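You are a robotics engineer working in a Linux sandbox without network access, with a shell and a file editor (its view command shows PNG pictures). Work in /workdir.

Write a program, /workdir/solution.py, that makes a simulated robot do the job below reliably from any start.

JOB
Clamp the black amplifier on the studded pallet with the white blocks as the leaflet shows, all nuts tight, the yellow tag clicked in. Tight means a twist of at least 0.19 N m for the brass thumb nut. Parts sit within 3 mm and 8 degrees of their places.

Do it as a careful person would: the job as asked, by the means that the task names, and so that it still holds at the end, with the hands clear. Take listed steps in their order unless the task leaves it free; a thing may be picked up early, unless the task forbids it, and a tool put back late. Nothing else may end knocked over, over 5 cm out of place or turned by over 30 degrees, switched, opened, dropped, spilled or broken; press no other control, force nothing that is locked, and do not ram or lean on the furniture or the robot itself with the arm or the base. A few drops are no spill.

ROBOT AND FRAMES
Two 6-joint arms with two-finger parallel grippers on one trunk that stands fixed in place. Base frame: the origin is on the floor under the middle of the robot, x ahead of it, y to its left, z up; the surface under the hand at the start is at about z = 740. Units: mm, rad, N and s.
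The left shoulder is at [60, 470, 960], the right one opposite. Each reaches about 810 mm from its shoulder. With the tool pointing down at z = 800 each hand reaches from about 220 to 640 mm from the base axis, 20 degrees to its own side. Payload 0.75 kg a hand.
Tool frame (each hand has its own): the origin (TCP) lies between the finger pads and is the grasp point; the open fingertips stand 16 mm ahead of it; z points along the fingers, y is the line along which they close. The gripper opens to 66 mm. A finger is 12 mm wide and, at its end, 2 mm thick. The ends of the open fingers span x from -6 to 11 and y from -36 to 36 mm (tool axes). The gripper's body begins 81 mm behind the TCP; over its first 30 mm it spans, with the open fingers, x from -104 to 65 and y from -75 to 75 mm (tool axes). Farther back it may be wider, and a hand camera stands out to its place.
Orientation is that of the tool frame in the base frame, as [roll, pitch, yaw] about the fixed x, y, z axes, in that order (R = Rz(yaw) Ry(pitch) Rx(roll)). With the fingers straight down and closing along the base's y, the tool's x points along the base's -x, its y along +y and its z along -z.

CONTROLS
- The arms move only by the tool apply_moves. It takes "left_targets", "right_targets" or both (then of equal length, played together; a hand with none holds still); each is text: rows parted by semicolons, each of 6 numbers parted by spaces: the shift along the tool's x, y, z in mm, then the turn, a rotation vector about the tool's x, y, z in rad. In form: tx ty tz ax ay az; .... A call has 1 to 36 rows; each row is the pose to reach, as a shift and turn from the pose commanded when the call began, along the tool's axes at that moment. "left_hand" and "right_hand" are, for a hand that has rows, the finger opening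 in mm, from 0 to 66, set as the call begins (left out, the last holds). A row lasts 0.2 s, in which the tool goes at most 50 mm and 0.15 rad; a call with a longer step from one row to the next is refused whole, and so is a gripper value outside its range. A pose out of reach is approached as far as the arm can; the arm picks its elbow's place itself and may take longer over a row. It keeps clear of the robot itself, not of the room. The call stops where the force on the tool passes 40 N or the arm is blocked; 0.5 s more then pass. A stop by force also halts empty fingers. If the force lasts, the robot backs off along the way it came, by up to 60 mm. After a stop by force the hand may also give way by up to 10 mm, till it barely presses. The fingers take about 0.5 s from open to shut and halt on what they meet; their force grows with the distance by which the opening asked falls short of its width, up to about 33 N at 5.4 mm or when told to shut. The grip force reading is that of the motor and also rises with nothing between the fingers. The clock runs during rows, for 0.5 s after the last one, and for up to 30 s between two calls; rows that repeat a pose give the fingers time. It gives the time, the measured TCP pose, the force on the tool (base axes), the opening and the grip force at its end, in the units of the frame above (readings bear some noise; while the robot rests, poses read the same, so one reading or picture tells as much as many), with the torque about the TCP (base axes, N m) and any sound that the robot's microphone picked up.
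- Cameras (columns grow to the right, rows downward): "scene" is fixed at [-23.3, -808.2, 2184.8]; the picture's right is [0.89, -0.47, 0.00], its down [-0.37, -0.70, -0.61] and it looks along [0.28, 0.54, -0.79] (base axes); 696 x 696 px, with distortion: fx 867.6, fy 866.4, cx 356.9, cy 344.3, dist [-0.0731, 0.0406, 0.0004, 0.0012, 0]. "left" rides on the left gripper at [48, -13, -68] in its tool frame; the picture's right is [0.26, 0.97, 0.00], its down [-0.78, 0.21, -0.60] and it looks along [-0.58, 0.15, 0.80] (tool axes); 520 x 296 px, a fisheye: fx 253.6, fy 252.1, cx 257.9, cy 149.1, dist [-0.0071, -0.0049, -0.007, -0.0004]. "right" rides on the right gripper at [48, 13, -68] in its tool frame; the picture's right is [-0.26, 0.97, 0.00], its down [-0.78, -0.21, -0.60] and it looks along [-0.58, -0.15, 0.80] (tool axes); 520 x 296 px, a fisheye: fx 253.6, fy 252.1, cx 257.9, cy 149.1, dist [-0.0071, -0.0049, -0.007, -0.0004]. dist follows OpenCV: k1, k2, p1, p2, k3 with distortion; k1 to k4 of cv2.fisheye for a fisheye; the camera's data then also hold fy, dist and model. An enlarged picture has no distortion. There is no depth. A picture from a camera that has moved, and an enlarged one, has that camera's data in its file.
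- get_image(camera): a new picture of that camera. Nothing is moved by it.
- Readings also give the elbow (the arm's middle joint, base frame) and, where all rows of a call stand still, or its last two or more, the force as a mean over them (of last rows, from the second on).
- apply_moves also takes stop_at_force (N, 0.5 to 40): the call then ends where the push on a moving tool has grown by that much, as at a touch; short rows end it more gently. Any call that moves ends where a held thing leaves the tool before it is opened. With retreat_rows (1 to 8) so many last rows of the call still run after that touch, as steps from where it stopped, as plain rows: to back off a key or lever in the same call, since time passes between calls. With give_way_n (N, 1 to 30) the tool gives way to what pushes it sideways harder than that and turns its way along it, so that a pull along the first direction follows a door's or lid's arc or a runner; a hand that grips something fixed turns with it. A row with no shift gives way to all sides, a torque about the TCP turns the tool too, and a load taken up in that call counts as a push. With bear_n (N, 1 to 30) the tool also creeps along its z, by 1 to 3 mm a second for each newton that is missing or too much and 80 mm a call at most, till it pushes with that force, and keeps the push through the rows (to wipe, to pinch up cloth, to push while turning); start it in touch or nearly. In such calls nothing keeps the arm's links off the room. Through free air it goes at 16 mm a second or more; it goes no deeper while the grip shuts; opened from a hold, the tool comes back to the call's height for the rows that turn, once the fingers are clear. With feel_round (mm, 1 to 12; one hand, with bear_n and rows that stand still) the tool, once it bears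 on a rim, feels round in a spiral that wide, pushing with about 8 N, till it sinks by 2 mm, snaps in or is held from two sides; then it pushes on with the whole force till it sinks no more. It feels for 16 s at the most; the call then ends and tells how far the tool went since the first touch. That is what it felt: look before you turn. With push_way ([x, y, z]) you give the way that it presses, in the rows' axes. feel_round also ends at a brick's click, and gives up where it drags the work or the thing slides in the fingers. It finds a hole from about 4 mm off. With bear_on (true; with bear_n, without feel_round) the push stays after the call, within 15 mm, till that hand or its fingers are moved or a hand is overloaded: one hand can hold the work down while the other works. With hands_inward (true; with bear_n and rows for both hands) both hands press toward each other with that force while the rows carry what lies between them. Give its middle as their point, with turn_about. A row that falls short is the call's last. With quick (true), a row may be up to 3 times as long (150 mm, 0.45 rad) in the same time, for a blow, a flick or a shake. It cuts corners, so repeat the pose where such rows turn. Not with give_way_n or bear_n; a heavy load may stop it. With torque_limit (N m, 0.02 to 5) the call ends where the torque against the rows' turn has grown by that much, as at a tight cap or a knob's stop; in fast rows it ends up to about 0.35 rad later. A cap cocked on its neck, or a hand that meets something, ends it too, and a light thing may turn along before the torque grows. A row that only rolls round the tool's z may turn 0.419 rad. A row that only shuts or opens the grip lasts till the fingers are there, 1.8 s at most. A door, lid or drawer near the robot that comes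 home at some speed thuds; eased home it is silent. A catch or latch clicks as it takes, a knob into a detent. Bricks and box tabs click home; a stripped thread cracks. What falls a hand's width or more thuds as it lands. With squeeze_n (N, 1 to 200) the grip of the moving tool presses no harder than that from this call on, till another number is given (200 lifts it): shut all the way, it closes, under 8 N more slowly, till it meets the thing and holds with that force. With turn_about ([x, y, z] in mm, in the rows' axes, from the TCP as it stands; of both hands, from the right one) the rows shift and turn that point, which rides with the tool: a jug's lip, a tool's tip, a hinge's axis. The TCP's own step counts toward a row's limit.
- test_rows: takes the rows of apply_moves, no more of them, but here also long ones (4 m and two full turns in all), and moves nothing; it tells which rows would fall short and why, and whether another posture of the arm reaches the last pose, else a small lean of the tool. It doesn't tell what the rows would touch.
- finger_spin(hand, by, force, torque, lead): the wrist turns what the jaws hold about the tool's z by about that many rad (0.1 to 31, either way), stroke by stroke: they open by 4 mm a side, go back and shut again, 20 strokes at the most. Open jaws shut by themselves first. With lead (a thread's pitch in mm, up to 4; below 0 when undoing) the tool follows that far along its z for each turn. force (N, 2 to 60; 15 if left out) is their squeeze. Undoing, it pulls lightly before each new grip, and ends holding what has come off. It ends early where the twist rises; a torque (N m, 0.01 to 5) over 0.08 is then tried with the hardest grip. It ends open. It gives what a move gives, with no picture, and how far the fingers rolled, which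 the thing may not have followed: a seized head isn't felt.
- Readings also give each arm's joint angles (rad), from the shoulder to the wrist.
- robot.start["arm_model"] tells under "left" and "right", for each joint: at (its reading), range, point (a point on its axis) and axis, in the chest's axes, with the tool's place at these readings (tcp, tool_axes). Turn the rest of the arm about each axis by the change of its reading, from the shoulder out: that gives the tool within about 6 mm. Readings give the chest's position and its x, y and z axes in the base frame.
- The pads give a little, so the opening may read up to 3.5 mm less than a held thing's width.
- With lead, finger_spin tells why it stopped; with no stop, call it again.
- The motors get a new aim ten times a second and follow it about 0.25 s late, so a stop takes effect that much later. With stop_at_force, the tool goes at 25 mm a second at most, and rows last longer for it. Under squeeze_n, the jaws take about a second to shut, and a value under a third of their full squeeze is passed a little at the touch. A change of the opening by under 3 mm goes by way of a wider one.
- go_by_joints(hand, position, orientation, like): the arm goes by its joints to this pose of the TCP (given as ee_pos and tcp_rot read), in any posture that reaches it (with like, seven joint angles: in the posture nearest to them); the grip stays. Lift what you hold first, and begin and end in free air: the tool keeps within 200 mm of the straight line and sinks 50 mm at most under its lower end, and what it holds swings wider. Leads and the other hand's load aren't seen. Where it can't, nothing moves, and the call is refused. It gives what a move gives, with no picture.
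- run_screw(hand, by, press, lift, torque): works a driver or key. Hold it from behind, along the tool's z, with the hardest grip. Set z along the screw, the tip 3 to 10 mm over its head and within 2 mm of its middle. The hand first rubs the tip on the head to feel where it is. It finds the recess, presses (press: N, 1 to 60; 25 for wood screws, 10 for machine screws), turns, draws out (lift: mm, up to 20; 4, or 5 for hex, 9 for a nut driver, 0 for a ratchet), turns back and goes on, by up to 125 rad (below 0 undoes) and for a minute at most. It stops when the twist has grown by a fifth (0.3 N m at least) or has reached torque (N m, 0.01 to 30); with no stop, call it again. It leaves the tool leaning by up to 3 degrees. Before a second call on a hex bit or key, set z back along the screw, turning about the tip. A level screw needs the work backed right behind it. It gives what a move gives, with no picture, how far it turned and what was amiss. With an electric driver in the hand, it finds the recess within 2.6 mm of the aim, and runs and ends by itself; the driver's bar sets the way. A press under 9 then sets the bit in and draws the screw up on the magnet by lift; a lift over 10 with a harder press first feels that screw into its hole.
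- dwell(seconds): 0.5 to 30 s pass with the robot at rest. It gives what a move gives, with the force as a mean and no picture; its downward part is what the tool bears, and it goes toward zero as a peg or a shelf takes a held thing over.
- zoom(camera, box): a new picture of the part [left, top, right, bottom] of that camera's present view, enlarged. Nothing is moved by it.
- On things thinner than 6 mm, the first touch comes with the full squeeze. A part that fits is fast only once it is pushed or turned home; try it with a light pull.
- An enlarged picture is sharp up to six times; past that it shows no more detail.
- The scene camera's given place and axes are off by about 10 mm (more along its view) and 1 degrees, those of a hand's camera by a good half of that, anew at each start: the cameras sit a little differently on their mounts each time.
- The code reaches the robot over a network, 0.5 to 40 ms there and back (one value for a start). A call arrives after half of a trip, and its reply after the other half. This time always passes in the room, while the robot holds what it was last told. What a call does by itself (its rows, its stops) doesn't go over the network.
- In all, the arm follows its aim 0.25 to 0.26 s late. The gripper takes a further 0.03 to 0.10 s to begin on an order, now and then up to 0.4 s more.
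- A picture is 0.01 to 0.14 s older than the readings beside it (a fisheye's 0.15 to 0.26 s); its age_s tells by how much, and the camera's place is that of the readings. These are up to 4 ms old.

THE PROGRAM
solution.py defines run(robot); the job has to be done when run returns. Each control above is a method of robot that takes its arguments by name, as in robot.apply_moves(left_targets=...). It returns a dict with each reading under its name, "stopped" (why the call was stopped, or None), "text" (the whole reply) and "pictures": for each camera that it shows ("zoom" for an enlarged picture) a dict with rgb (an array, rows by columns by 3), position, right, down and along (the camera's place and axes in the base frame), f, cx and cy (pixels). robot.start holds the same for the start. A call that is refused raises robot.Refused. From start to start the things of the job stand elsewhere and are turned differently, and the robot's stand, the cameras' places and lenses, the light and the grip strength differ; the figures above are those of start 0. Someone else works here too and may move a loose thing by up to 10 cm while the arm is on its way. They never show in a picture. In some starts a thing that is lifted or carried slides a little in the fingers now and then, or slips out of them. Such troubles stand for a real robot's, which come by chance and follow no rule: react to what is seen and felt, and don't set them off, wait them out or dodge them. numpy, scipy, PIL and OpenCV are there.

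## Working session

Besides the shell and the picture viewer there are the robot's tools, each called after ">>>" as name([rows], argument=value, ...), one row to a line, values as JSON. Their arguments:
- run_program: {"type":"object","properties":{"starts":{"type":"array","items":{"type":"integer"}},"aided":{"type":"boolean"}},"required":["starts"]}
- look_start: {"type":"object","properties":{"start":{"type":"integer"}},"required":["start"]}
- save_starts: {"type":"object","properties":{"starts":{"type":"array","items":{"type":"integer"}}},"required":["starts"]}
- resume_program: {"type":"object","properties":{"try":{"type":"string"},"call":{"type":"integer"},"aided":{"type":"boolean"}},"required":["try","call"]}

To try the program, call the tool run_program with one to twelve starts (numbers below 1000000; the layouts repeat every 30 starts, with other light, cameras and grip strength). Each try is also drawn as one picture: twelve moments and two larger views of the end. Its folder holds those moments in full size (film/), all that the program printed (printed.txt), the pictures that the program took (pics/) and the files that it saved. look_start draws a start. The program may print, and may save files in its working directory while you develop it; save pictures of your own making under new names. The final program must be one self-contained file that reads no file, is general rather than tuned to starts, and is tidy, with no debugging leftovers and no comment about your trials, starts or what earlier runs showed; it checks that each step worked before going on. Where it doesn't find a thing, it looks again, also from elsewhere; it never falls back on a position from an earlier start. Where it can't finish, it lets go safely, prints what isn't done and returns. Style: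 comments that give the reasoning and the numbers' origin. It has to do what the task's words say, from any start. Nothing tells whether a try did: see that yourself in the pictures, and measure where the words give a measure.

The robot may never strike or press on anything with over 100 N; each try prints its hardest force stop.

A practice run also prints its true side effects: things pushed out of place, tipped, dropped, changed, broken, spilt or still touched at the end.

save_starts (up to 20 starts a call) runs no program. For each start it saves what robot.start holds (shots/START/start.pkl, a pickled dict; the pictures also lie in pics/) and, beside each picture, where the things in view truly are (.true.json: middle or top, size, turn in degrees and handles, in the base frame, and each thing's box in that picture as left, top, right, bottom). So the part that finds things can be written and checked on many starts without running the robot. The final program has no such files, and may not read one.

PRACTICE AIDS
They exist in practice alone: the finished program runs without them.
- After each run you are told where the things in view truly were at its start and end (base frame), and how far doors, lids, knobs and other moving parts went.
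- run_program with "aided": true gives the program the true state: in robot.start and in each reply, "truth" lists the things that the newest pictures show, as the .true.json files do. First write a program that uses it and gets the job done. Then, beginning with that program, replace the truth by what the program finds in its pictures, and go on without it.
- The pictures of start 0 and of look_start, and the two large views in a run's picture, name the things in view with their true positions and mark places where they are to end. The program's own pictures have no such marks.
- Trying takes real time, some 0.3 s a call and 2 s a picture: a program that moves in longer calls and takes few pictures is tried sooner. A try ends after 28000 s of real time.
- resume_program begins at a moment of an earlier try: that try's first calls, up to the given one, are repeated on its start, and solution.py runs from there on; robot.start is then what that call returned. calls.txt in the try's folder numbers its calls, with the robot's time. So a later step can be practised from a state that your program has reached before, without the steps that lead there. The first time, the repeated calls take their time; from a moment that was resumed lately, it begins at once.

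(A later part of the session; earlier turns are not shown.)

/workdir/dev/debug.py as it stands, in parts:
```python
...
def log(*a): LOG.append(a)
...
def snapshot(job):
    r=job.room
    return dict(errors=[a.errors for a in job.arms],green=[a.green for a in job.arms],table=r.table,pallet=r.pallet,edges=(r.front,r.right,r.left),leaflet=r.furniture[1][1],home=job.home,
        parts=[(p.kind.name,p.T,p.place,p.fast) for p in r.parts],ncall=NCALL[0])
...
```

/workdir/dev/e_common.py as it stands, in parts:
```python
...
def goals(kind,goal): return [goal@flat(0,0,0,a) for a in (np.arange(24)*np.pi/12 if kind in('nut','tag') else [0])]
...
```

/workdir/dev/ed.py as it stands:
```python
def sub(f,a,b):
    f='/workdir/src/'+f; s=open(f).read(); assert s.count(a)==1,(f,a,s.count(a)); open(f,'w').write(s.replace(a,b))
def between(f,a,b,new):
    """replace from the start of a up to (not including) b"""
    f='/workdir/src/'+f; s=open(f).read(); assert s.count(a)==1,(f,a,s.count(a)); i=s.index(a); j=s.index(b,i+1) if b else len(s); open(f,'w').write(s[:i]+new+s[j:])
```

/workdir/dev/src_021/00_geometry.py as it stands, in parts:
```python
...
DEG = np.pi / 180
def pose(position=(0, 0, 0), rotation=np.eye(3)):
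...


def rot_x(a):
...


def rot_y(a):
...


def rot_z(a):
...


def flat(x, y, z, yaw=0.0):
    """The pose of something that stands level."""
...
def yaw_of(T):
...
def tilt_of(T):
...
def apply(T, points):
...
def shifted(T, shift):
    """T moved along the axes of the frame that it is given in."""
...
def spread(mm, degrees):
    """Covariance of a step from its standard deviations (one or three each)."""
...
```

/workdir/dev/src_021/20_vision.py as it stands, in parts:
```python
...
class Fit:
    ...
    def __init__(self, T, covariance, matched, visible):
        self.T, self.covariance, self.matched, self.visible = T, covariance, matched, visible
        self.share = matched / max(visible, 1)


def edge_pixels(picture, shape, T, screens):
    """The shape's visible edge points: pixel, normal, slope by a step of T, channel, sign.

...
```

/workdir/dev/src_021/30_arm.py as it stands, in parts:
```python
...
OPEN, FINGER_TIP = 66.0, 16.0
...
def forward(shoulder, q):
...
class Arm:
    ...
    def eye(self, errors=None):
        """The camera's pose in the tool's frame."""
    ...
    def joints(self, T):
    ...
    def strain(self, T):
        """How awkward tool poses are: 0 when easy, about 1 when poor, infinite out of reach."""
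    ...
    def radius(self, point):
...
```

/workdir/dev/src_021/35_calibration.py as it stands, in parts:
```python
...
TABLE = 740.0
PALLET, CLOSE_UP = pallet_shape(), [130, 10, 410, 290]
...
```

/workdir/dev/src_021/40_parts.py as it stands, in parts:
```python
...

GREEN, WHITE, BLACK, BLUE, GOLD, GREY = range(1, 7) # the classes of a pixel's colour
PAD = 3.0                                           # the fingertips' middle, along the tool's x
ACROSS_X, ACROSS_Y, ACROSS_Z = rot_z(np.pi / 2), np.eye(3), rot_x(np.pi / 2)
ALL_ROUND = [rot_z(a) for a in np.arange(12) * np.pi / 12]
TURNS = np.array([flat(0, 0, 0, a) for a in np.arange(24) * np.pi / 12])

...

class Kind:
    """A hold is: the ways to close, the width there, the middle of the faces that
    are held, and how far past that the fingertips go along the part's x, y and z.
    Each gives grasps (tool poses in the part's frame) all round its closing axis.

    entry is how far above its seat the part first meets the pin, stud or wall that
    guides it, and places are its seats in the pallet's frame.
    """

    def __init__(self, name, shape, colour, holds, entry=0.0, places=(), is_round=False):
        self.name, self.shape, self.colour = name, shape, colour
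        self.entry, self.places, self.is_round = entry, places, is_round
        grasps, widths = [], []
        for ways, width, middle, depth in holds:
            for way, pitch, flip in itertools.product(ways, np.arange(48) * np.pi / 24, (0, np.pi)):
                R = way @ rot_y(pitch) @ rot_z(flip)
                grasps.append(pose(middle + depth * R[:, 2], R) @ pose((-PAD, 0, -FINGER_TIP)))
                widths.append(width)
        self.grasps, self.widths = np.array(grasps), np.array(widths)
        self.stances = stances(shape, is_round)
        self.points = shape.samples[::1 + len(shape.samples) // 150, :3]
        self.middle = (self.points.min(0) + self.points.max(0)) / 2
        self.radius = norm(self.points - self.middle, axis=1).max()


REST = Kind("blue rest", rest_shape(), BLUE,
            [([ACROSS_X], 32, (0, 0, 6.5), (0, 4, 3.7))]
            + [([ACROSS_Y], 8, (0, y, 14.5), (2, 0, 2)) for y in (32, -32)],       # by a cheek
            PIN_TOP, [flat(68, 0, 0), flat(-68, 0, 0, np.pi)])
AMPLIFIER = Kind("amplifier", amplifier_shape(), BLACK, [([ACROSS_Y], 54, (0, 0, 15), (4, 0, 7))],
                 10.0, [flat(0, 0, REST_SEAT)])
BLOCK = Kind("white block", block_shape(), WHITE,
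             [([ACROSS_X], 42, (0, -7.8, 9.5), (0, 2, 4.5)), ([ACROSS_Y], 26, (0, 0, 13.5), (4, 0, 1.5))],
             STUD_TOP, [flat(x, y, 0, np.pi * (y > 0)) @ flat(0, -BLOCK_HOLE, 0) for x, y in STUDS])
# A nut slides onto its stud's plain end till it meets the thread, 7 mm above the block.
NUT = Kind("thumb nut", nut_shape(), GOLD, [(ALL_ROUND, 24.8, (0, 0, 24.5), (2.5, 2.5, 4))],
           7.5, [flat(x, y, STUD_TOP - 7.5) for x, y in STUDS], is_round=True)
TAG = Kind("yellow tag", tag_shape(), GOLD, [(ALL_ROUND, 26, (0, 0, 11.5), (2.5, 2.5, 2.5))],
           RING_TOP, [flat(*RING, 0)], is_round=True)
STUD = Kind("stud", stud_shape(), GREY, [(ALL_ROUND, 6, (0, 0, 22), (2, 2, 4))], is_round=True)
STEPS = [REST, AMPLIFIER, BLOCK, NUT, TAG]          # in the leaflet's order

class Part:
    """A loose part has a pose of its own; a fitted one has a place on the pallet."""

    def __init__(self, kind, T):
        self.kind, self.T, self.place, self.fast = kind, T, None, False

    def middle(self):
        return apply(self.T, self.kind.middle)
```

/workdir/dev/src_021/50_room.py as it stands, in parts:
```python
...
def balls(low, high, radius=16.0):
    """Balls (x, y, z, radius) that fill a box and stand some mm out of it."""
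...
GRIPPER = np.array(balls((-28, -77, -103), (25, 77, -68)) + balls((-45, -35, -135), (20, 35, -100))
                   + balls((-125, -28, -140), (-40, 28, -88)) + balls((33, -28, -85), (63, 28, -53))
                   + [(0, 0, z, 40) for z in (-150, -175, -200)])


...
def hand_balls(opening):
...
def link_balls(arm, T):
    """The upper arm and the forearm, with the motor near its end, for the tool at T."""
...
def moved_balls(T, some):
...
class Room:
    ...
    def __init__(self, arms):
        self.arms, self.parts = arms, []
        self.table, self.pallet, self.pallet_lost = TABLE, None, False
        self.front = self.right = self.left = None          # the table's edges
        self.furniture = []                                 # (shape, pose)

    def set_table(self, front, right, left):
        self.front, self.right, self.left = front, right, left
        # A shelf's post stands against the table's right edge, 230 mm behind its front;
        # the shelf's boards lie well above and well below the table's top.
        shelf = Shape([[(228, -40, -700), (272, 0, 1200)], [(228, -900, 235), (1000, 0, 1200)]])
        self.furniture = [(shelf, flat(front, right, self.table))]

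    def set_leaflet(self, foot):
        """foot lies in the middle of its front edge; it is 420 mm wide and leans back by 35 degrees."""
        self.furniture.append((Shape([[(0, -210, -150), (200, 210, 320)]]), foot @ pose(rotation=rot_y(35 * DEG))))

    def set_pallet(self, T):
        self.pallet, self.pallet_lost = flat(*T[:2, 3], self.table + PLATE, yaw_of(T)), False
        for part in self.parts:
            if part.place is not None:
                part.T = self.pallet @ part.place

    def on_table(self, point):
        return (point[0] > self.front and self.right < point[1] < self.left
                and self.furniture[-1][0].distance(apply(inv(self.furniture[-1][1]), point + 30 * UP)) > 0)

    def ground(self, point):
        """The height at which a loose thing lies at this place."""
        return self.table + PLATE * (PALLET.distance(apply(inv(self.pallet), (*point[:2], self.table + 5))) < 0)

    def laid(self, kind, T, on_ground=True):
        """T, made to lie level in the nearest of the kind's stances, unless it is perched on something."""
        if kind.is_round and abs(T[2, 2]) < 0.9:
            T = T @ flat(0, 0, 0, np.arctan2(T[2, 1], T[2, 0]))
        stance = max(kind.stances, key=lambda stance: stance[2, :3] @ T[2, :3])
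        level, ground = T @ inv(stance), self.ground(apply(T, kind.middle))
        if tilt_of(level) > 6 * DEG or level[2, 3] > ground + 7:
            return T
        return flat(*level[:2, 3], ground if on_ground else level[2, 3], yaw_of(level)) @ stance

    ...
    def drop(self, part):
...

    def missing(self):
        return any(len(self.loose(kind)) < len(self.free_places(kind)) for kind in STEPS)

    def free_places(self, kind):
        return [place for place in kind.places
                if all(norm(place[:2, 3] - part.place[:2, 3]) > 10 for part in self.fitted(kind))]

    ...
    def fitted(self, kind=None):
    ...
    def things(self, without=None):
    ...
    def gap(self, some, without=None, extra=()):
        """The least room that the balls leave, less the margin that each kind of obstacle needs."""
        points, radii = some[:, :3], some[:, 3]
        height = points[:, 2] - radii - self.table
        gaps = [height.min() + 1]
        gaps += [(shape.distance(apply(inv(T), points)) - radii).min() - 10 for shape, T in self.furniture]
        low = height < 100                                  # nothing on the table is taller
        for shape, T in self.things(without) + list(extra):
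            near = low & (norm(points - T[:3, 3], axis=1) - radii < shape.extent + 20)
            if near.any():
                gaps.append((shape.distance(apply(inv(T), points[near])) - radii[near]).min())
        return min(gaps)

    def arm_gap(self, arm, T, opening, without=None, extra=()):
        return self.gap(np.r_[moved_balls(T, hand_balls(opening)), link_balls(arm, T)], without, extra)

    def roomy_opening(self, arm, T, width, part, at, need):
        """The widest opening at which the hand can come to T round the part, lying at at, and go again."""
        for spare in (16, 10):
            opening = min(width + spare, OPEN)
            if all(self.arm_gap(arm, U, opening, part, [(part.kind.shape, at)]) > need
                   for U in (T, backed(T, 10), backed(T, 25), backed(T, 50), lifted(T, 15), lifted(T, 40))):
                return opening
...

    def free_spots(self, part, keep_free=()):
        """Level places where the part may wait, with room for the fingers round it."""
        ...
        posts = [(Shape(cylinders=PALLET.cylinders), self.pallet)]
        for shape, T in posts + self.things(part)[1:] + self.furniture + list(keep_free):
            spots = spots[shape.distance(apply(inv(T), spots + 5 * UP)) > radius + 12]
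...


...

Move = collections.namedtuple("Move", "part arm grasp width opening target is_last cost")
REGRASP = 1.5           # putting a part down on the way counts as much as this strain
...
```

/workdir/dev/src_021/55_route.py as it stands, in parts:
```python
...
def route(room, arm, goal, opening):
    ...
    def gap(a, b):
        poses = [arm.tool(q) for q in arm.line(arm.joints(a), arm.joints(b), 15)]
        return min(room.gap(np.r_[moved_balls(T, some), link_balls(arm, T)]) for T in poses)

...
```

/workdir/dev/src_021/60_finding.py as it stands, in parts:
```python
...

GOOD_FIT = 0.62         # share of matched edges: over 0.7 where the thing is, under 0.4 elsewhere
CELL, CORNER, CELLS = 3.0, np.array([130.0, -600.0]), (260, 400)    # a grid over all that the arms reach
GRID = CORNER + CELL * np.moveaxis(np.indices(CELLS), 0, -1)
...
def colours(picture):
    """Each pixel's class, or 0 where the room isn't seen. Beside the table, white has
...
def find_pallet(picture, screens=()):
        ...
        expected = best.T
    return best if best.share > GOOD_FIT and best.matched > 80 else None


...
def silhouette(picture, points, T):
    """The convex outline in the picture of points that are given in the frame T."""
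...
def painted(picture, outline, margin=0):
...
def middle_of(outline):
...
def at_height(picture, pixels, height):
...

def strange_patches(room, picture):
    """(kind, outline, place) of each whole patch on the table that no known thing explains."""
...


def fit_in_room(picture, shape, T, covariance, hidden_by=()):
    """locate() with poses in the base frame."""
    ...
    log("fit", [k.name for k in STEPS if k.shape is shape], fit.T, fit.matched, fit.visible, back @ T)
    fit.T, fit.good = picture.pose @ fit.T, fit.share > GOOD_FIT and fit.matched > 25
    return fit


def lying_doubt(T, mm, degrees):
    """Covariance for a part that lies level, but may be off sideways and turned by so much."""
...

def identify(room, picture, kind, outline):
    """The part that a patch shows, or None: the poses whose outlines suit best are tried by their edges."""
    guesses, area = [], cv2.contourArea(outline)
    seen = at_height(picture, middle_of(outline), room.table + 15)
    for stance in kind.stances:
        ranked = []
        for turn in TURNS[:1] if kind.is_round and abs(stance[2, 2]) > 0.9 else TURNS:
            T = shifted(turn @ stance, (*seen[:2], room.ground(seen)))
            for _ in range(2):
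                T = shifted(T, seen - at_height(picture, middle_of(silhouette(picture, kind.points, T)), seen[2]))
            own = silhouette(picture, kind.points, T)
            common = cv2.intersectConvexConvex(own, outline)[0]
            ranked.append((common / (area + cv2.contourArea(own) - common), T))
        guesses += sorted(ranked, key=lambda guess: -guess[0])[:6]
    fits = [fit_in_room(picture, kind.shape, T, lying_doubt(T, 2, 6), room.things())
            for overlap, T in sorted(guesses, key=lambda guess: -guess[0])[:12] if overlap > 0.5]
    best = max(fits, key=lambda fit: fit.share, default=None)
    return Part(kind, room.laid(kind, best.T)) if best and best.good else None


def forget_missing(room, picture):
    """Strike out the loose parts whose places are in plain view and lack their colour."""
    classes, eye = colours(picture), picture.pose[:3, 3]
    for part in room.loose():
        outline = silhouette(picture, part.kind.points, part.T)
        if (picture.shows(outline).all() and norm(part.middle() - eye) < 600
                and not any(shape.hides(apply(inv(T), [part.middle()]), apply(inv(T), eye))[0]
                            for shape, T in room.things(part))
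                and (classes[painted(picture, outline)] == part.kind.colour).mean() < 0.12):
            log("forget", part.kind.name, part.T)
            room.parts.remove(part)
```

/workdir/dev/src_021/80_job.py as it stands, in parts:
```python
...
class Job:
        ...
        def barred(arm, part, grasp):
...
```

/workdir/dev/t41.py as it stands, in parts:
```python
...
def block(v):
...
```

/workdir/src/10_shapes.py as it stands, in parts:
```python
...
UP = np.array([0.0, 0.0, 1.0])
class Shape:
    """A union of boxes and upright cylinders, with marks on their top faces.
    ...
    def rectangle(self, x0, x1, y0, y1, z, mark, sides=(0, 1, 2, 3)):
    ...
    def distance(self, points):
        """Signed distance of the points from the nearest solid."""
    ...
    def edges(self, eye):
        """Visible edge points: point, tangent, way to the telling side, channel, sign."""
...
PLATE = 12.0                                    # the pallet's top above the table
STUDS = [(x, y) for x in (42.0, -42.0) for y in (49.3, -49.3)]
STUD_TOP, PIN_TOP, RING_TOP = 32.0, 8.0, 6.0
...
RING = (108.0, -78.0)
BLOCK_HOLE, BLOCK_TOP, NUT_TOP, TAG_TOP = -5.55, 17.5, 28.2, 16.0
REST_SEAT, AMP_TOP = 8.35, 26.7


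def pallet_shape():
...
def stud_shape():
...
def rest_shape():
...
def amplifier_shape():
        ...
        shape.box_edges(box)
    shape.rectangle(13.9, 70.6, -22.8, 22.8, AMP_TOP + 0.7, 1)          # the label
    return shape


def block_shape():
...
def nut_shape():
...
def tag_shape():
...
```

View /workdir/dev/a.png

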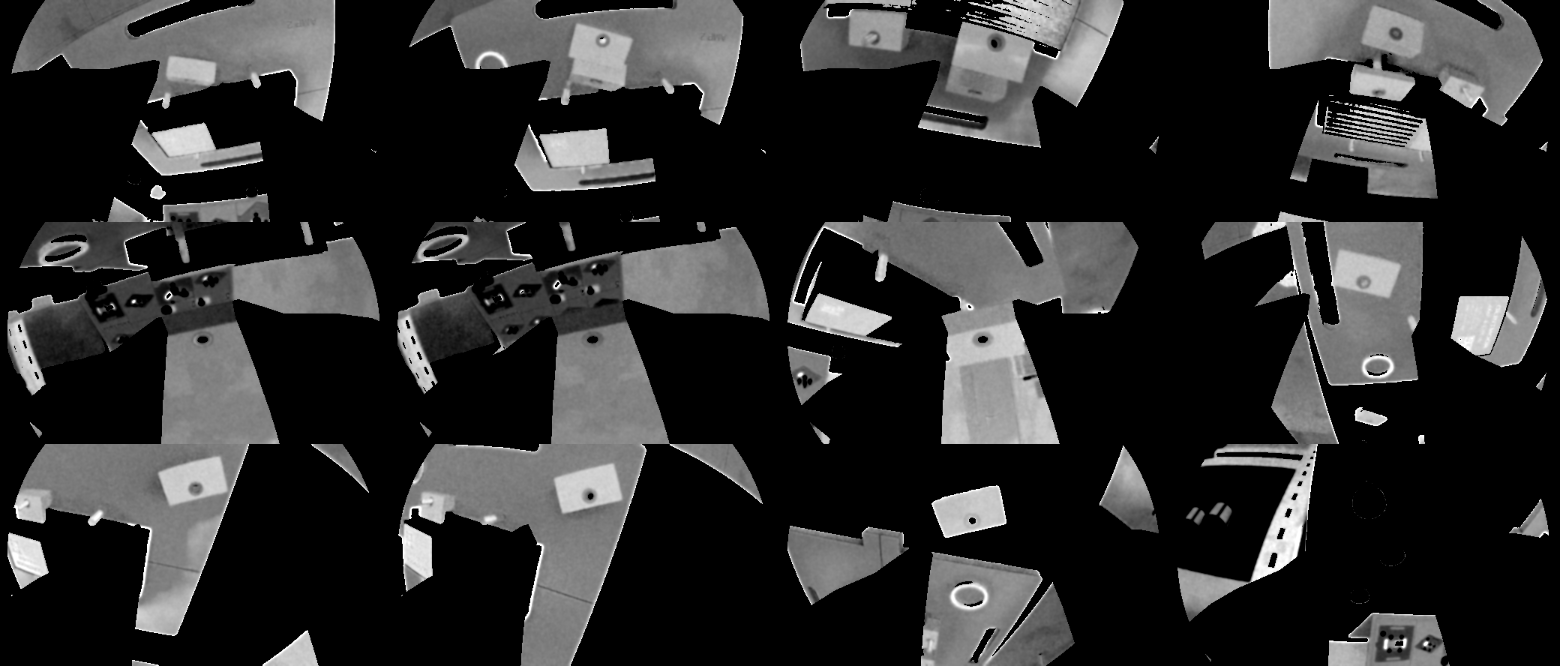

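```bash
cd /workdir/dev; cat > /tmp/e.py <<'EOF'
from ed import *
f='40_parts.py'
sub(f,"""GREEN, WHITE, BLACK, BLUE, GOLD, GREY = range(1, 7) # the classes of a pixel's colour
PAD = 3.0                                           # the fingertips' middle, along the tool's x
ACROSS_X, ACROSS_Y, ACROSS_Z = rot_z(np.pi / 2), np.eye(3), rot_x(np.pi / 2)
ALL_ROUND = [rot_z(a) for a in np.arange(12) * np.pi / 12]
""","""GREEN, WHITE, BLACK, BLUE, GOLD, GREY = range(1, 7)     # the classes of a pixel's colour
PAD = 3.0                                               # the fingertips' middle, along the tool's x
ACROSS_X, ACROSS_Y = rot_z(np.pi / 2), np.eye(3)
""")
between(f,"class Kind:","class Part:",'''class Kind:
    """A hold is: the way to close, the width there, the middle of the faces that are
    held, and how far past that the fingertips go along the part's x, y and z. Each
    gives grasps (tool poses in the part's frame) all round its closing axis.

    entry is how far above its seat the part first meets the pin, stud or wall that
    guides it, places are its seats in the pallet's frame, and view is the angle from
    its z (degrees) under which the hand's camera measures it best.
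    """

    def __init__(self, name, shape, colour, holds, entry=0.0, places=(), view=35, is_round=False):
        self.name, self.shape, self.colour = name, shape, colour
        self.entry, self.places, self.is_round = entry, places, is_round
        self.spins = TURNS if is_round else TURNS[:1]       # turns that make no difference
        grasps, widths = [], []
        for way, width, middle, depth in holds:
            for pitch, flip in itertools.product(np.arange(48) * np.pi / 24, (0, np.pi)):
                R = way @ rot_y(pitch) @ rot_z(flip)
                grasps.append(pose(middle + depth * R[:, 2], R) @ pose((-PAD, 0, -FINGER_TIP)))
                widths.append(width)
        self.grasps, self.widths = np.array(grasps), np.array(widths)
        # The camera looks at the fingertips from 35 degrees beside the tool's z.
        self.blindness = (np.arccos(self.grasps[:, 2, :3] @ rot_y(-35 * DEG) @ -UP) / DEG - view) ** 2 / 2000
        self.stances = stances(shape, is_round)
        self.points = shape.samples[::1 + len(shape.samples) // 150, :3]
        self.middle = (self.points.min(0) + self.points.max(0)) / 2
        self.radius = norm(self.points - self.middle, axis=1).max()


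REST = Kind("blue rest", rest_shape(), BLUE,
            [(ACROSS_X, 32, (0, 0, 6.3), (0, 4, 3.5))]
            + [(ACROSS_Y, 8, (0, y, 14), (2, 0, 2)) for y in (32, -32)],           # by a cheek
            PIN_TOP, [flat(68, 0, 0), flat(-68, 0, 0, np.pi)])
AMPLIFIER = Kind("amplifier", amplifier_shape(), BLACK, [(ACROSS_Y, 54, (0, 0, 15), (4, 0, 7))],
                 10.0, [flat(0, 0, REST_SEAT)], view=20)
BLOCK = Kind("white block", block_shape(), WHITE,
             [(ACROSS_X, 42, (0, -7.8, 9.5), (0, 2, 4.5)), (ACROSS_Y, 26, (0, 0, 13.5), (4, 0, 1.5))],
             STUD_TOP, [flat(x, y, 0, np.pi * (y > 0)) @ flat(0, -BLOCK_HOLE, 0) for x, y in STUDS])
# A nut slides onto its stud's plain end till it meets the thread, 7 mm above the block.
NUT = Kind("thumb nut", nut_shape(), GOLD, [(ACROSS_Y, 24.5, (0, 0, 24), (2.5, 0, 4))],
           7.5, [flat(x, y, STUD_TOP - 7.5) for x, y in STUDS], view=45, is_round=True)
TAG = Kind("yellow tag", tag_shape(), GOLD, [(ACROSS_Y, 26, (0, 0, 11.5), (2.5, 0, 2.5))],
           RING_TOP, [flat(*RING, 0)], is_round=True)
STUD = Kind("stud", stud_shape(), GREY, [(ACROSS_Y, 6, (0, 0, 25), (2, 0, 4))], is_round=True)
STEPS = [REST, AMPLIFIER, BLOCK, NUT, TAG]              # in the leaflet's order


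''')
between(f,"class Part:","    def middle(self):",'''class Part:
    """A loose part has a pose of its own; a fitted one has a place on the pallet."""

    def __init__(self, kind, T, place=None):
        self.kind, self.T, self.place = kind, T, place
        self.done = kind not in (NUT, TAG)                  # these two have to be made fast as well
        self.seated = False                                 # a nut that has been run down to its block

''')

f='50_room.py'
sub(f,"""                   + balls((-125, -28, -140), (-40, 28, -88)) + balls((33, -28, -85), (63, 28, -53))
                   + [(0, 0, z, 40) for z in (-150, -175, -200)])
""","""                   + [(x, y, z, 18) for x, z in np.linspace((-45, -103), (-105, -135), 5) for y in (12, -12)]
                   + [(48, y, -68, 14) for y in (13, -13)] + [(0, 0, z, 40) for z in (-150, -175, -200)])
# The board that the robot stands behind (its edge was found with test_rows).
BODY = Shape([[(-400, -900, 0), (198, 900, 838)]])
""")
between(f,"        self.table, self.pallet, self.pallet_lost = TABLE","    def set_pallet",'''        self.table, self.pallet, self.pallet_lost = TABLE, None, False
        self.front = self.right = self.left = None          # the table's edges
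        self.shelf = self.leaflet = None                    # each a shape and its pose
        self.lost_at = None                                 # where a part was last seen

    def set_table(self, front, right, left):
        self.front, self.right, self.left = front, right, left
        # A shelf's post stands against the table's right edge, 230 mm behind its front;
        # the shelf's boards lie well above and well below the table's top.
        self.shelf = (Shape([[(228, -40, -700), (272, 0, 1200)], [(228, -900, 235), (1000, 0, 1200)]]),
                      flat(front, right, self.table))

    def set_leaflet(self, foot):
        """foot lies in the middle of its front edge; it is 420 mm wide and leans back by 35 degrees."""
        self.leaflet = Shape([[(0, -210, -150), (200, 210, 320)]]), foot @ pose(rotation=rot_y(35 * DEG))

    def furniture(self):
        return [thing for thing in ((BODY, np.eye(4)), self.shelf, self.leaflet) if thing]

''')
between(f,"    def on_table","    def laid",'''    def on_table(self, point):
        shape, T = self.leaflet
        return (point[0] > self.front and self.right < point[1] < self.left
                and shape.distance(apply(inv(T), point + 30 * UP)) > 0)

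    def ground(self, point):
        """The height at which a loose thing lies at this place."""
        x, y, _ = apply(inv(self.pallet), point)
        if self.fitted(AMPLIFIER) and AMPLIFIER.shape.distance((x, y, AMP_TOP - 5)) < 0:
            return self.table + PLATE + REST_SEAT + AMP_TOP
        return self.table + PLATE * (PALLET.distance((x, y, -5)) < 0)

''')
between(f,"    def missing(self):","    def free_places",'''    def lose(self, part):
        self.drop(part)
        self.lost_at = part.middle()

    def missing(self):
        """The kinds of which too few are known."""
        known = [part.kind for part in self.parts + [arm.load for arm in self.arms if arm.load]]
        return [kind for kind in STEPS if known.count(kind) < len(kind.places)]

''')
sub(f,"for shape, T in self.furniture]","for shape, T in self.furniture()]")
between(f,"    def arm_gap","    def roomy_opening",'''    def arm_gap(self, arm, T, hand, without=None, extra=()):
        """The same for an arm, given its hand's balls. The robot keeps the hand off its
        body by the pose that it reads, so that pose has to be clear too."""
        read = moved_balls(forward(arm.shoulder, arm.joints(T)), hand)
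        return min(self.gap(np.r_[moved_balls(T, hand), link_balls(arm, T)], without, extra),
                   (BODY.distance(read[:, :3]) - read[:, 3]).min() - 4)

''')
sub(f,"self.arm_gap(arm, U, opening, part,","self.arm_gap(arm, U, hand_balls(opening), part,")
sub(f,"self.things(part)[1:] + self.furniture +","self.things(part)[1:] + self.furniture() +")
between(f,"Move = collections",None,'''Move = collections.namedtuple("Move", "part arm grasp width openings target is_last cost")
REGRASP = 1.5           # putting a part down on the way counts as much as this strain


def strains(room, kind, poses):
    """The strain by arm, pose of the part, spin and grasp."""
    spun = poses[:, None] @ kind.spins
    table = np.full((len(room.arms), *spun.shape[:2], len(kind.grasps)), np.inf, np.float32)
    rise = np.einsum("isj,gjk->isgk", spun[..., 2, :3], kind.grasps[:, :3, 1:3])
    # The jaws close level, unless the part is perched, and the hand comes from above.
    i, s, g = np.nonzero((abs(rise[..., 0]) < 0.2 + abs(rise[..., 0]).min((1, 2), keepdims=True).clip(0, 0.3))
                         & (rise[..., 1] < -0.55))
    for a, arm in enumerate(room.arms):
        table[a, i, s, g] = arm.strain(spun[i, s] @ kind.grasps[g])
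    return table


def cheapest_chain(room, parts, goals, waits, need, barred):
    """The first move of the least awkward way from one of the parts to one of the goals.

    Costs come from the reach alone; clearance is checked only along the cheapest
    way, and a grasp that fails is struck out.
    """
    kind = parts[0].kind
    poses = np.array([part.T for part in parts] + list(goals) + list(waits))
    first, ends = len(parts), len(parts) + len(goals)
    table, openings = strains(room, kind, poses), {}
    table[:, first:ends] += kind.blindness
    for a, i, s, g in np.argwhere(np.isfinite(table[:, :first])):
        table[a, i, s, g] += 2 * REGRASP * barred(room.arms[a], parts[i], kind.spins[s] @ kind.grasps[g])
    # A part that waits on the pallet may be in the way there, and is seen less well.
    pause = np.array([REGRASP * (1.5 if room.ground(T[:3, 3]) > room.table else 1) for T in waits])
    cost = table.min(2)
    while True:
        to_go = np.full(len(poses), np.inf, np.float32)
        to_go[first:ends] = 0
        for _ in range(4 if len(waits) else 0):
            held = (cost + to_go[:, None]).min(1)
            to_go[ends:] = (cost[:, ends:] + held[:, None]).min((0, 2)) + pause
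        held = (cost + to_go[:, None]).min(1)
        total = cost[:, :first] + held[:, None]
        if not np.isfinite(total.min()):
            return None
        a, i, g = np.unravel_index(total.argmin(), total.shape)
        part, chain = parts[i], []
        while True:
            j = (cost[a, :, g] + to_go).argmin()
            chain += [(a, n, table[a, n, :, g].argmin(), g) for n in (i, j)]
            if j < ends:
                break
            i, (a, g) = j, np.unravel_index((cost[:, j] + held).argmin(), held.shape)
        for a, i, s, g in chain:
            if (a, i, s, g) not in openings:
                openings[a, i, s, g] = room.roomy_opening(room.arms[a], poses[i] @ kind.spins[s] @ kind.grasps[g],
                                                          kind.widths[g], part, poses[i], need)
            if openings[a, i, s, g] is None:
                table[a, i, s, g] = np.inf
                cost[a, i, g] = table[a, i, :, g].min()
        if all(openings[link] for link in chain):
            (a, _, take, g), (_, j, put, _) = chain[:2]
            return Move(part, room.arms[a], kind.spins[take] @ kind.grasps[g], kind.widths[g],
                        [openings[link] for link in chain[:2]], poses[j] @ kind.spins[put] @ inv(kind.spins[take]),
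                        j < ends, total.min())


def lying_at(kind, stances, spots):
    """Poses of a part at the spots, in the stances and at every twelfth of a turn."""
    return [shifted(turn @ stance, spot) for stance in stances for spot in spots
            for turn in (TURNS[:1] if kind.is_round and abs(stance[2, 2]) > 0.99 else TURNS[::2])]


def plan(room, parts, goals, barred=lambda *_: False):
    """The next move that brings one of the parts (of one kind) towards one of the goals."""
    kind = parts[0].kind
    stances = kind.stances if any(tilt_of(part.T) > 100 * DEG for part in parts) else kind.stances[:1]
    for need in (2.2, 1.0):
        move = cheapest_chain(room, parts, goals, [], need, barred)
        if move is None or move.cost > REGRASP + 0.3:
            spots = room.free_spots(parts[0] if len(parts) == 1 else Part(kind, None))
            # The spots that both arms reach best, on the pallet and off it, and some for either arm.
            far = np.array([[arm.radius(spot) for spot in spots] for arm in room.arms])
            chosen = [np.argsort(far.max(0))[:8], np.argsort(far.max(0) + 50 * (spots[:, 2] - room.table))[:14],
                      *np.argsort(abs(far - 450) + 0.5 * far[::-1], axis=1)[:, :6]]
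            waits = lying_at(kind, stances, spots[np.unique(np.concatenate(chosen))])
            move = cheapest_chain(room, parts, goals, waits, need, barred)
        if move:
            return move
    return None


''')
f='55_route.py'
sub(f,"min(room.gap(np.r_[moved_balls(T, some), link_balls(arm, T)]) for T in poses)","min(room.arm_gap(arm, T, some) for T in poses)")
EOF
PYTHONPATH=. python /tmp/e.py; python - <<'EOF'
from lib import *
for k in STEPS:
    print(k.name,[ (round(tilt_of(s)/DEG), round(s[2,3],1)) for s in k.stances], len(k.grasps))
k=NUT
for g,b in zip(k.grasps,k.blindness):
    if g[2,2]<-0.8: print(round(g[0,2],2), round((g@np.r_[48,0,-68,1])[2]), round(b,2),end=' | ')
EOF
```

```text
blue rest [(0, np.float64(0.0)), (90, np.float64(16.0)), (146, np.float64(15.9)), (90, np.float64(36.0)), (180, np.float64(18.2)), (90, np.float64(36.0)), (90, np.float64(16.0))] 288
amplifier [(0, np.float64(0.0)), (90, np.float64(75.2)), (180, np.float64(26.7)), (90, np.float64(75.2))] 96
white block [(0, np.float64(0.0)), (90, np.float64(21.1)), (90, np.float64(13.1)), (180, np.float64(17.5)), (47, np.float64(0.7)), (90, np.float64(21.1))] 192
thumb nut [(0, np.float64(0.0)), (73, np.float64(5.6)), (180, np.float64(28.2))] 96
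yellow tag [(0, np.float64(0.0)), (90, np.float64(12.9)), (180, np.float64(16.0))] 96
0.5 71 0.2 | 0.5 116 0.8 | 0.38 81 0.08 | 0.38 115 0.53 | 0.26 90 0.01 | 0.26 113 0.31 | 0.13 97 0.0 | 0.13 109 0.15 | 0.0 104 0.05 | 0.0 104 0.05 | -0.13 109 0.15 | -0.13 97 0.0 | -0.26 113 0.31 | -0.26 90 0.01 | -0.38 115 0.53 | -0.38 81 0.08 | -0.5 116 0.8 | -0.5 71 0.2 | 
```

```bash
cd /workdir/dev; cat > /tmp/e.py <<'EOF'
from ed import *
sub('50_room.py',"tilt_of(part.T) > 100 * DEG","tilt_of(part.T) > 20 * DEG")
f='60_finding.py'
between(f,"def strange_patches","def fit_in_room",'''def colour_mask(room, picture, classes, kind, margin):
    """Where the picture has the kind's colour and no known thing is the reason."""
    def cover(points, T):
        return painted(picture, silhouette(picture, points, T), margin)

    mask = classes == kind.colour
    if kind in (BLOCK, AMPLIFIER):
        pallet = cover(PALLET.samples[:, :3], room.pallet)
        plate, mask = mask & pallet, mask & ~pallet
        if kind is BLOCK and kind in room.missing() and plate.sum() > 300:
            # A block has 6 % more blue for its red than the pallet, in the shade too.
            r, _, b = (cv2.GaussianBlur(picture.rgb.astype(np.float32), (0, 0), 1) + 4).transpose(2, 0, 1)
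            mask |= (pallet & np.isin(classes, (WHITE, GREY)) & (b / r > 1.04 * np.median((b / r)[plate]))
                     & ~cover(1.3 * TAG.points * (1, 1, 0.3), room.pallet @ TAG.places[0]))        # not the ring
    for part in room.parts:
        # Most things have some black and white on them, and the amplifier a brown patch.
        if part.kind is AMPLIFIER and part.place is not None and kind in room.missing():
            mask &= ~cover(LABEL, part.T)
        elif kind.colour in (WHITE, BLACK, part.kind.colour) or part.kind is AMPLIFIER:
            mask &= ~cover(part.kind.points, part.T)
    return cv2.morphologyEx(mask.astype(np.uint8), cv2.MORPH_OPEN, np.ones((margin // 3 + 1,) * 2, np.uint8))


def strange_patches(room, picture):
    """(kind, outline, place) of each whole patch on the table that no known thing explains."""
    classes, found = colours(picture), []
    margin = int(1 + 3 * picture.focal[0] / (picture.pose[2, 3] - room.table))      # about 3 mm, in pixels
    blind = cv2.dilate(1 - picture.open, np.ones((5, 5), np.uint8), borderValue=1) > 0
    for kind in (AMPLIFIER, REST, NUT, BLOCK):
        _, labels, sizes, _ = cv2.connectedComponentsWithStats(colour_mask(room, picture, classes, kind, margin))
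        for label in np.nonzero(sizes[1:, cv2.CC_STAT_AREA] > 25)[0] + 1:
            patch = labels == label
            outline = cv2.convexHull(np.argwhere(patch)[:, ::-1].astype(np.float32))
            ground = at_height(picture, outline[:, 0], room.table + 10)
            size = cv2.contourArea(ground[:, :2].astype(np.float32)) / kind.radius ** 2
            is_label = (kind is BLOCK and not room.fitted(AMPLIFIER)
                        and (classes[painted(picture, outline, margin) & ~patch] == BLACK).mean() > 0.25)
            if 0.7 < size < 7 and room.on_table(ground.mean(0)) and not blind[patch].any() and not is_label:
                # For its green, the tag has at most 0.3 of the table's blue, and brass at least 0.4.
                _, g, b = ((picture.rgb[patch] + 4.0) / picture.green).T
                found.append((TAG if kind is NUT and np.percentile(b / g, 25) < 0.35 else kind, outline, ground.mean(0)))
    return found


''')
between(f,"def identify","def forget_missing",'''def identify(room, picture, kind, outline):
    """The part that a patch shows, or None: the poses whose outlines suit best are tried by their edges."""
    def overlap(T):
        own = silhouette(picture, kind.points, T)
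        common = cv2.intersectConvexConvex(own, outline)[0]
        return common / (cv2.contourArea(outline) + cv2.contourArea(own) - common)

    def fitted(T, doubt):
        return fit_in_room(picture, kind.shape, T, doubt, room.things())

    for place in room.free_places(kind):                    # it may have fallen into its place
        if overlap(room.pallet @ place) > 0.4:
            fit = fitted(room.pallet @ place, spread((1, 1, 2), (1, 1, 3)))
            if fit.sure and sits(kind, room.pallet @ place, fit.T):
                return Part(kind, room.pallet @ place, place)
    for height in (60, 25, 12):                             # on the amplifier, the pallet or the table
        seen = at_height(picture, middle_of(outline), room.table + height)
        if room.ground(seen) > seen[2] - 16:
            break
    guesses = []
    for stance in kind.stances:
        poses = [shifted(turn @ stance, (*seen[:2], room.ground(seen)))
                 for turn in (TURNS[:1] if kind.is_round and abs(stance[2, 2]) > 0.99 else TURNS)]
        for _ in range(2):
            poses = [shifted(T, seen - at_height(picture, middle_of(silhouette(picture, kind.points, T)), seen[2]))
                     for T in poses]
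        guesses += sorted(poses, key=overlap)[-5:]
    guesses = [T for T in sorted(guesses, key=overlap)[-14:] if overlap(T) > 0.45]
    fits = sorted((fitted(T, lying_doubt(T, 2, 6)) for T in guesses), key=lambda fit: fit.merit)
    if fits and not fits[-1].sure and kind in room.missing():           # it may lean on something
        leaning = [fitted(fit.T, spread(4, 12)) for fit in fits[-5:]]
        fits = sorted(fits + [fit for fit in leaning if fit.sure], key=lambda fit: fit.merit)
    return Part(kind, room.laid(kind, fits[-1].T)) if fits and fits[-1].good else None


def sits(kind, seat, T):
    """Whether a part that is seen at T is on its seat, as far as a picture can tell."""
    off = inv(seat) @ T
    return (norm(off[:2, 3]) < 3 and off[2, 3] < 3 and tilt_of(off) < 8 * DEG
            and (kind.is_round or abs(yaw_of(off)) < 8 * DEG))


''')
sub(f,"""    fit.T, fit.good = picture.pose @ fit.T, fit.share > GOOD_FIT and fit.matched > 25
    return fit""","""    fit.T = picture.pose @ fit.T
    return fit""")
sub(f,"""GOOD_FIT = 0.62         # share of matched edges: over 0.7 where the thing is, under 0.4 elsewhere
""","")
sub(f,"best.share > GOOD_FIT and best.matched > 80","best.good and best.matched > 80")
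sub(f,"""                and (classes[painted(picture, outline)] == part.kind.colour).mean() < 0.12):
            log("forget", part.kind.name, part.T)
            room.parts.remove(part)""","""                and np.isin(classes[painted(picture, outline)],
                            (part.kind.colour, GREY if part.kind is BLOCK else -1)).mean() < 0.12):
            log("forget", part.kind.name, part.T)
            room.lose(part)""")
sub('20_vision.py',"""        self.share = matched / max(visible, 1)
""","""        self.share = matched / max(visible, 1)
        self.merit = matched - 1.5 * (visible - matched)    # for choosing between stances
        # Mostly over 0.8 of the edges match where the thing is, and under 0.5 elsewhere.
        self.good, self.sure = (self.share > limit and matched > 25 for limit in (0.62, 0.78))
""")
sub('10_shapes.py',"REST_SEAT, AMP_TOP = 8.35, 26.7\n","REST_SEAT, AMP_TOP = 8.35, 26.7\nLABEL = [(x, y, AMP_TOP + 0.7) for x in (13.9, 70.6) for y in (-22.8, 22.8)]\n")
sub('10_shapes.py',"shape.rectangle(13.9, 70.6, -22.8, 22.8, AMP_TOP + 0.7, 1)          # the label","shape.rectangle(LABEL[0][0], LABEL[3][0], LABEL[0][1], *LABEL[3][1:], mark=1)")
EOF
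PYTHONPATH=. python /tmp/e.py; cat scn.py | head -20; grep -n "leaflet" ../shots/10/pics/*.true.json | head -3; cat > resume.py <<'EOF'
def restore(job, s):
    room=job.room
    for a,e,g in zip(job.arms,s['errors'],s['green']): a.errors,a.green=np.array(e),np.array(g)
    room.table=s['table']; room.set_table(*s['edges']); room.set_leaflet(np.eye(4)); room.leaflet=(room.leaflet[0],np.array(s['leaflet']))
    room.parts=[]
    for p in s['parts']:
        part=Part([k for k in STEPS if k.name==p[0]][0],np.array(p[1]),None if p[2] is None else np.array(p[2]))
        if part.kind in (NUT,TAG): part.done=part.seated=p[3]
        room.parts.append(part)
    room.set_pallet(np.array(s['pallet'])); job.home=np.array(s['home'])
EOF
sed -i 's/leaflet=r.furniture\[1\]\[1\]/leaflet=r.leaflet[1]/; s/p.fast/p.done/' debug.py
```

```text
from lib import *
from scipy.optimize import least_squares
def load(s):
    d=pickle.load(open(f'/workdir/shots/{s}/start.pkl','rb'))
    tr={}
    for k in ('scene','left','right'):
        j=json.load(open(f'/workdir/shots/{s}/pics/000_{k}.true.json')); tr[k]=j['things'] if isinstance(j,dict) else j
    return d,tr
def true_scene(s):
    d,tr=load(s); p=Picture(d['pictures']['scene'])
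    ts=[t for t in tr['scene'] if max(t['size'])<80 and 'box' in t]
    X=np.array([t['centre'] for t in ts]); U=np.array([[(t['box'][0]+t['box'][2])/2,(t['box'][1]+t['box'][3])/2] for t in ts])
    f=lambda x:np.r_[(p.project(apply(inv(p.pose@motion(x)),X))-U).ravel(),x[:3]/10,x[3:]/DEG]
    p.pose=p.pose@motion(least_squares(f,np.zeros(6),loss='cauchy').x); return p,tr
def ortho(p,z,x0=100,x1=1000,y0=-700,y1=700,res=2):
    X,Y=np.meshgrid(np.arange(x1,x0,-res),np.arange(y1,y0,-res),indexing='ij')
    px=p.project(apply(inv(p.pose),np.dstack([X,Y,0*X+z])))
    return cv2.remap(p.rgb[:,:,::-1],px.astype(np.float32),None,cv2.INTER_LINEAR)
if __name__=='__main__':
    ims=[]
```

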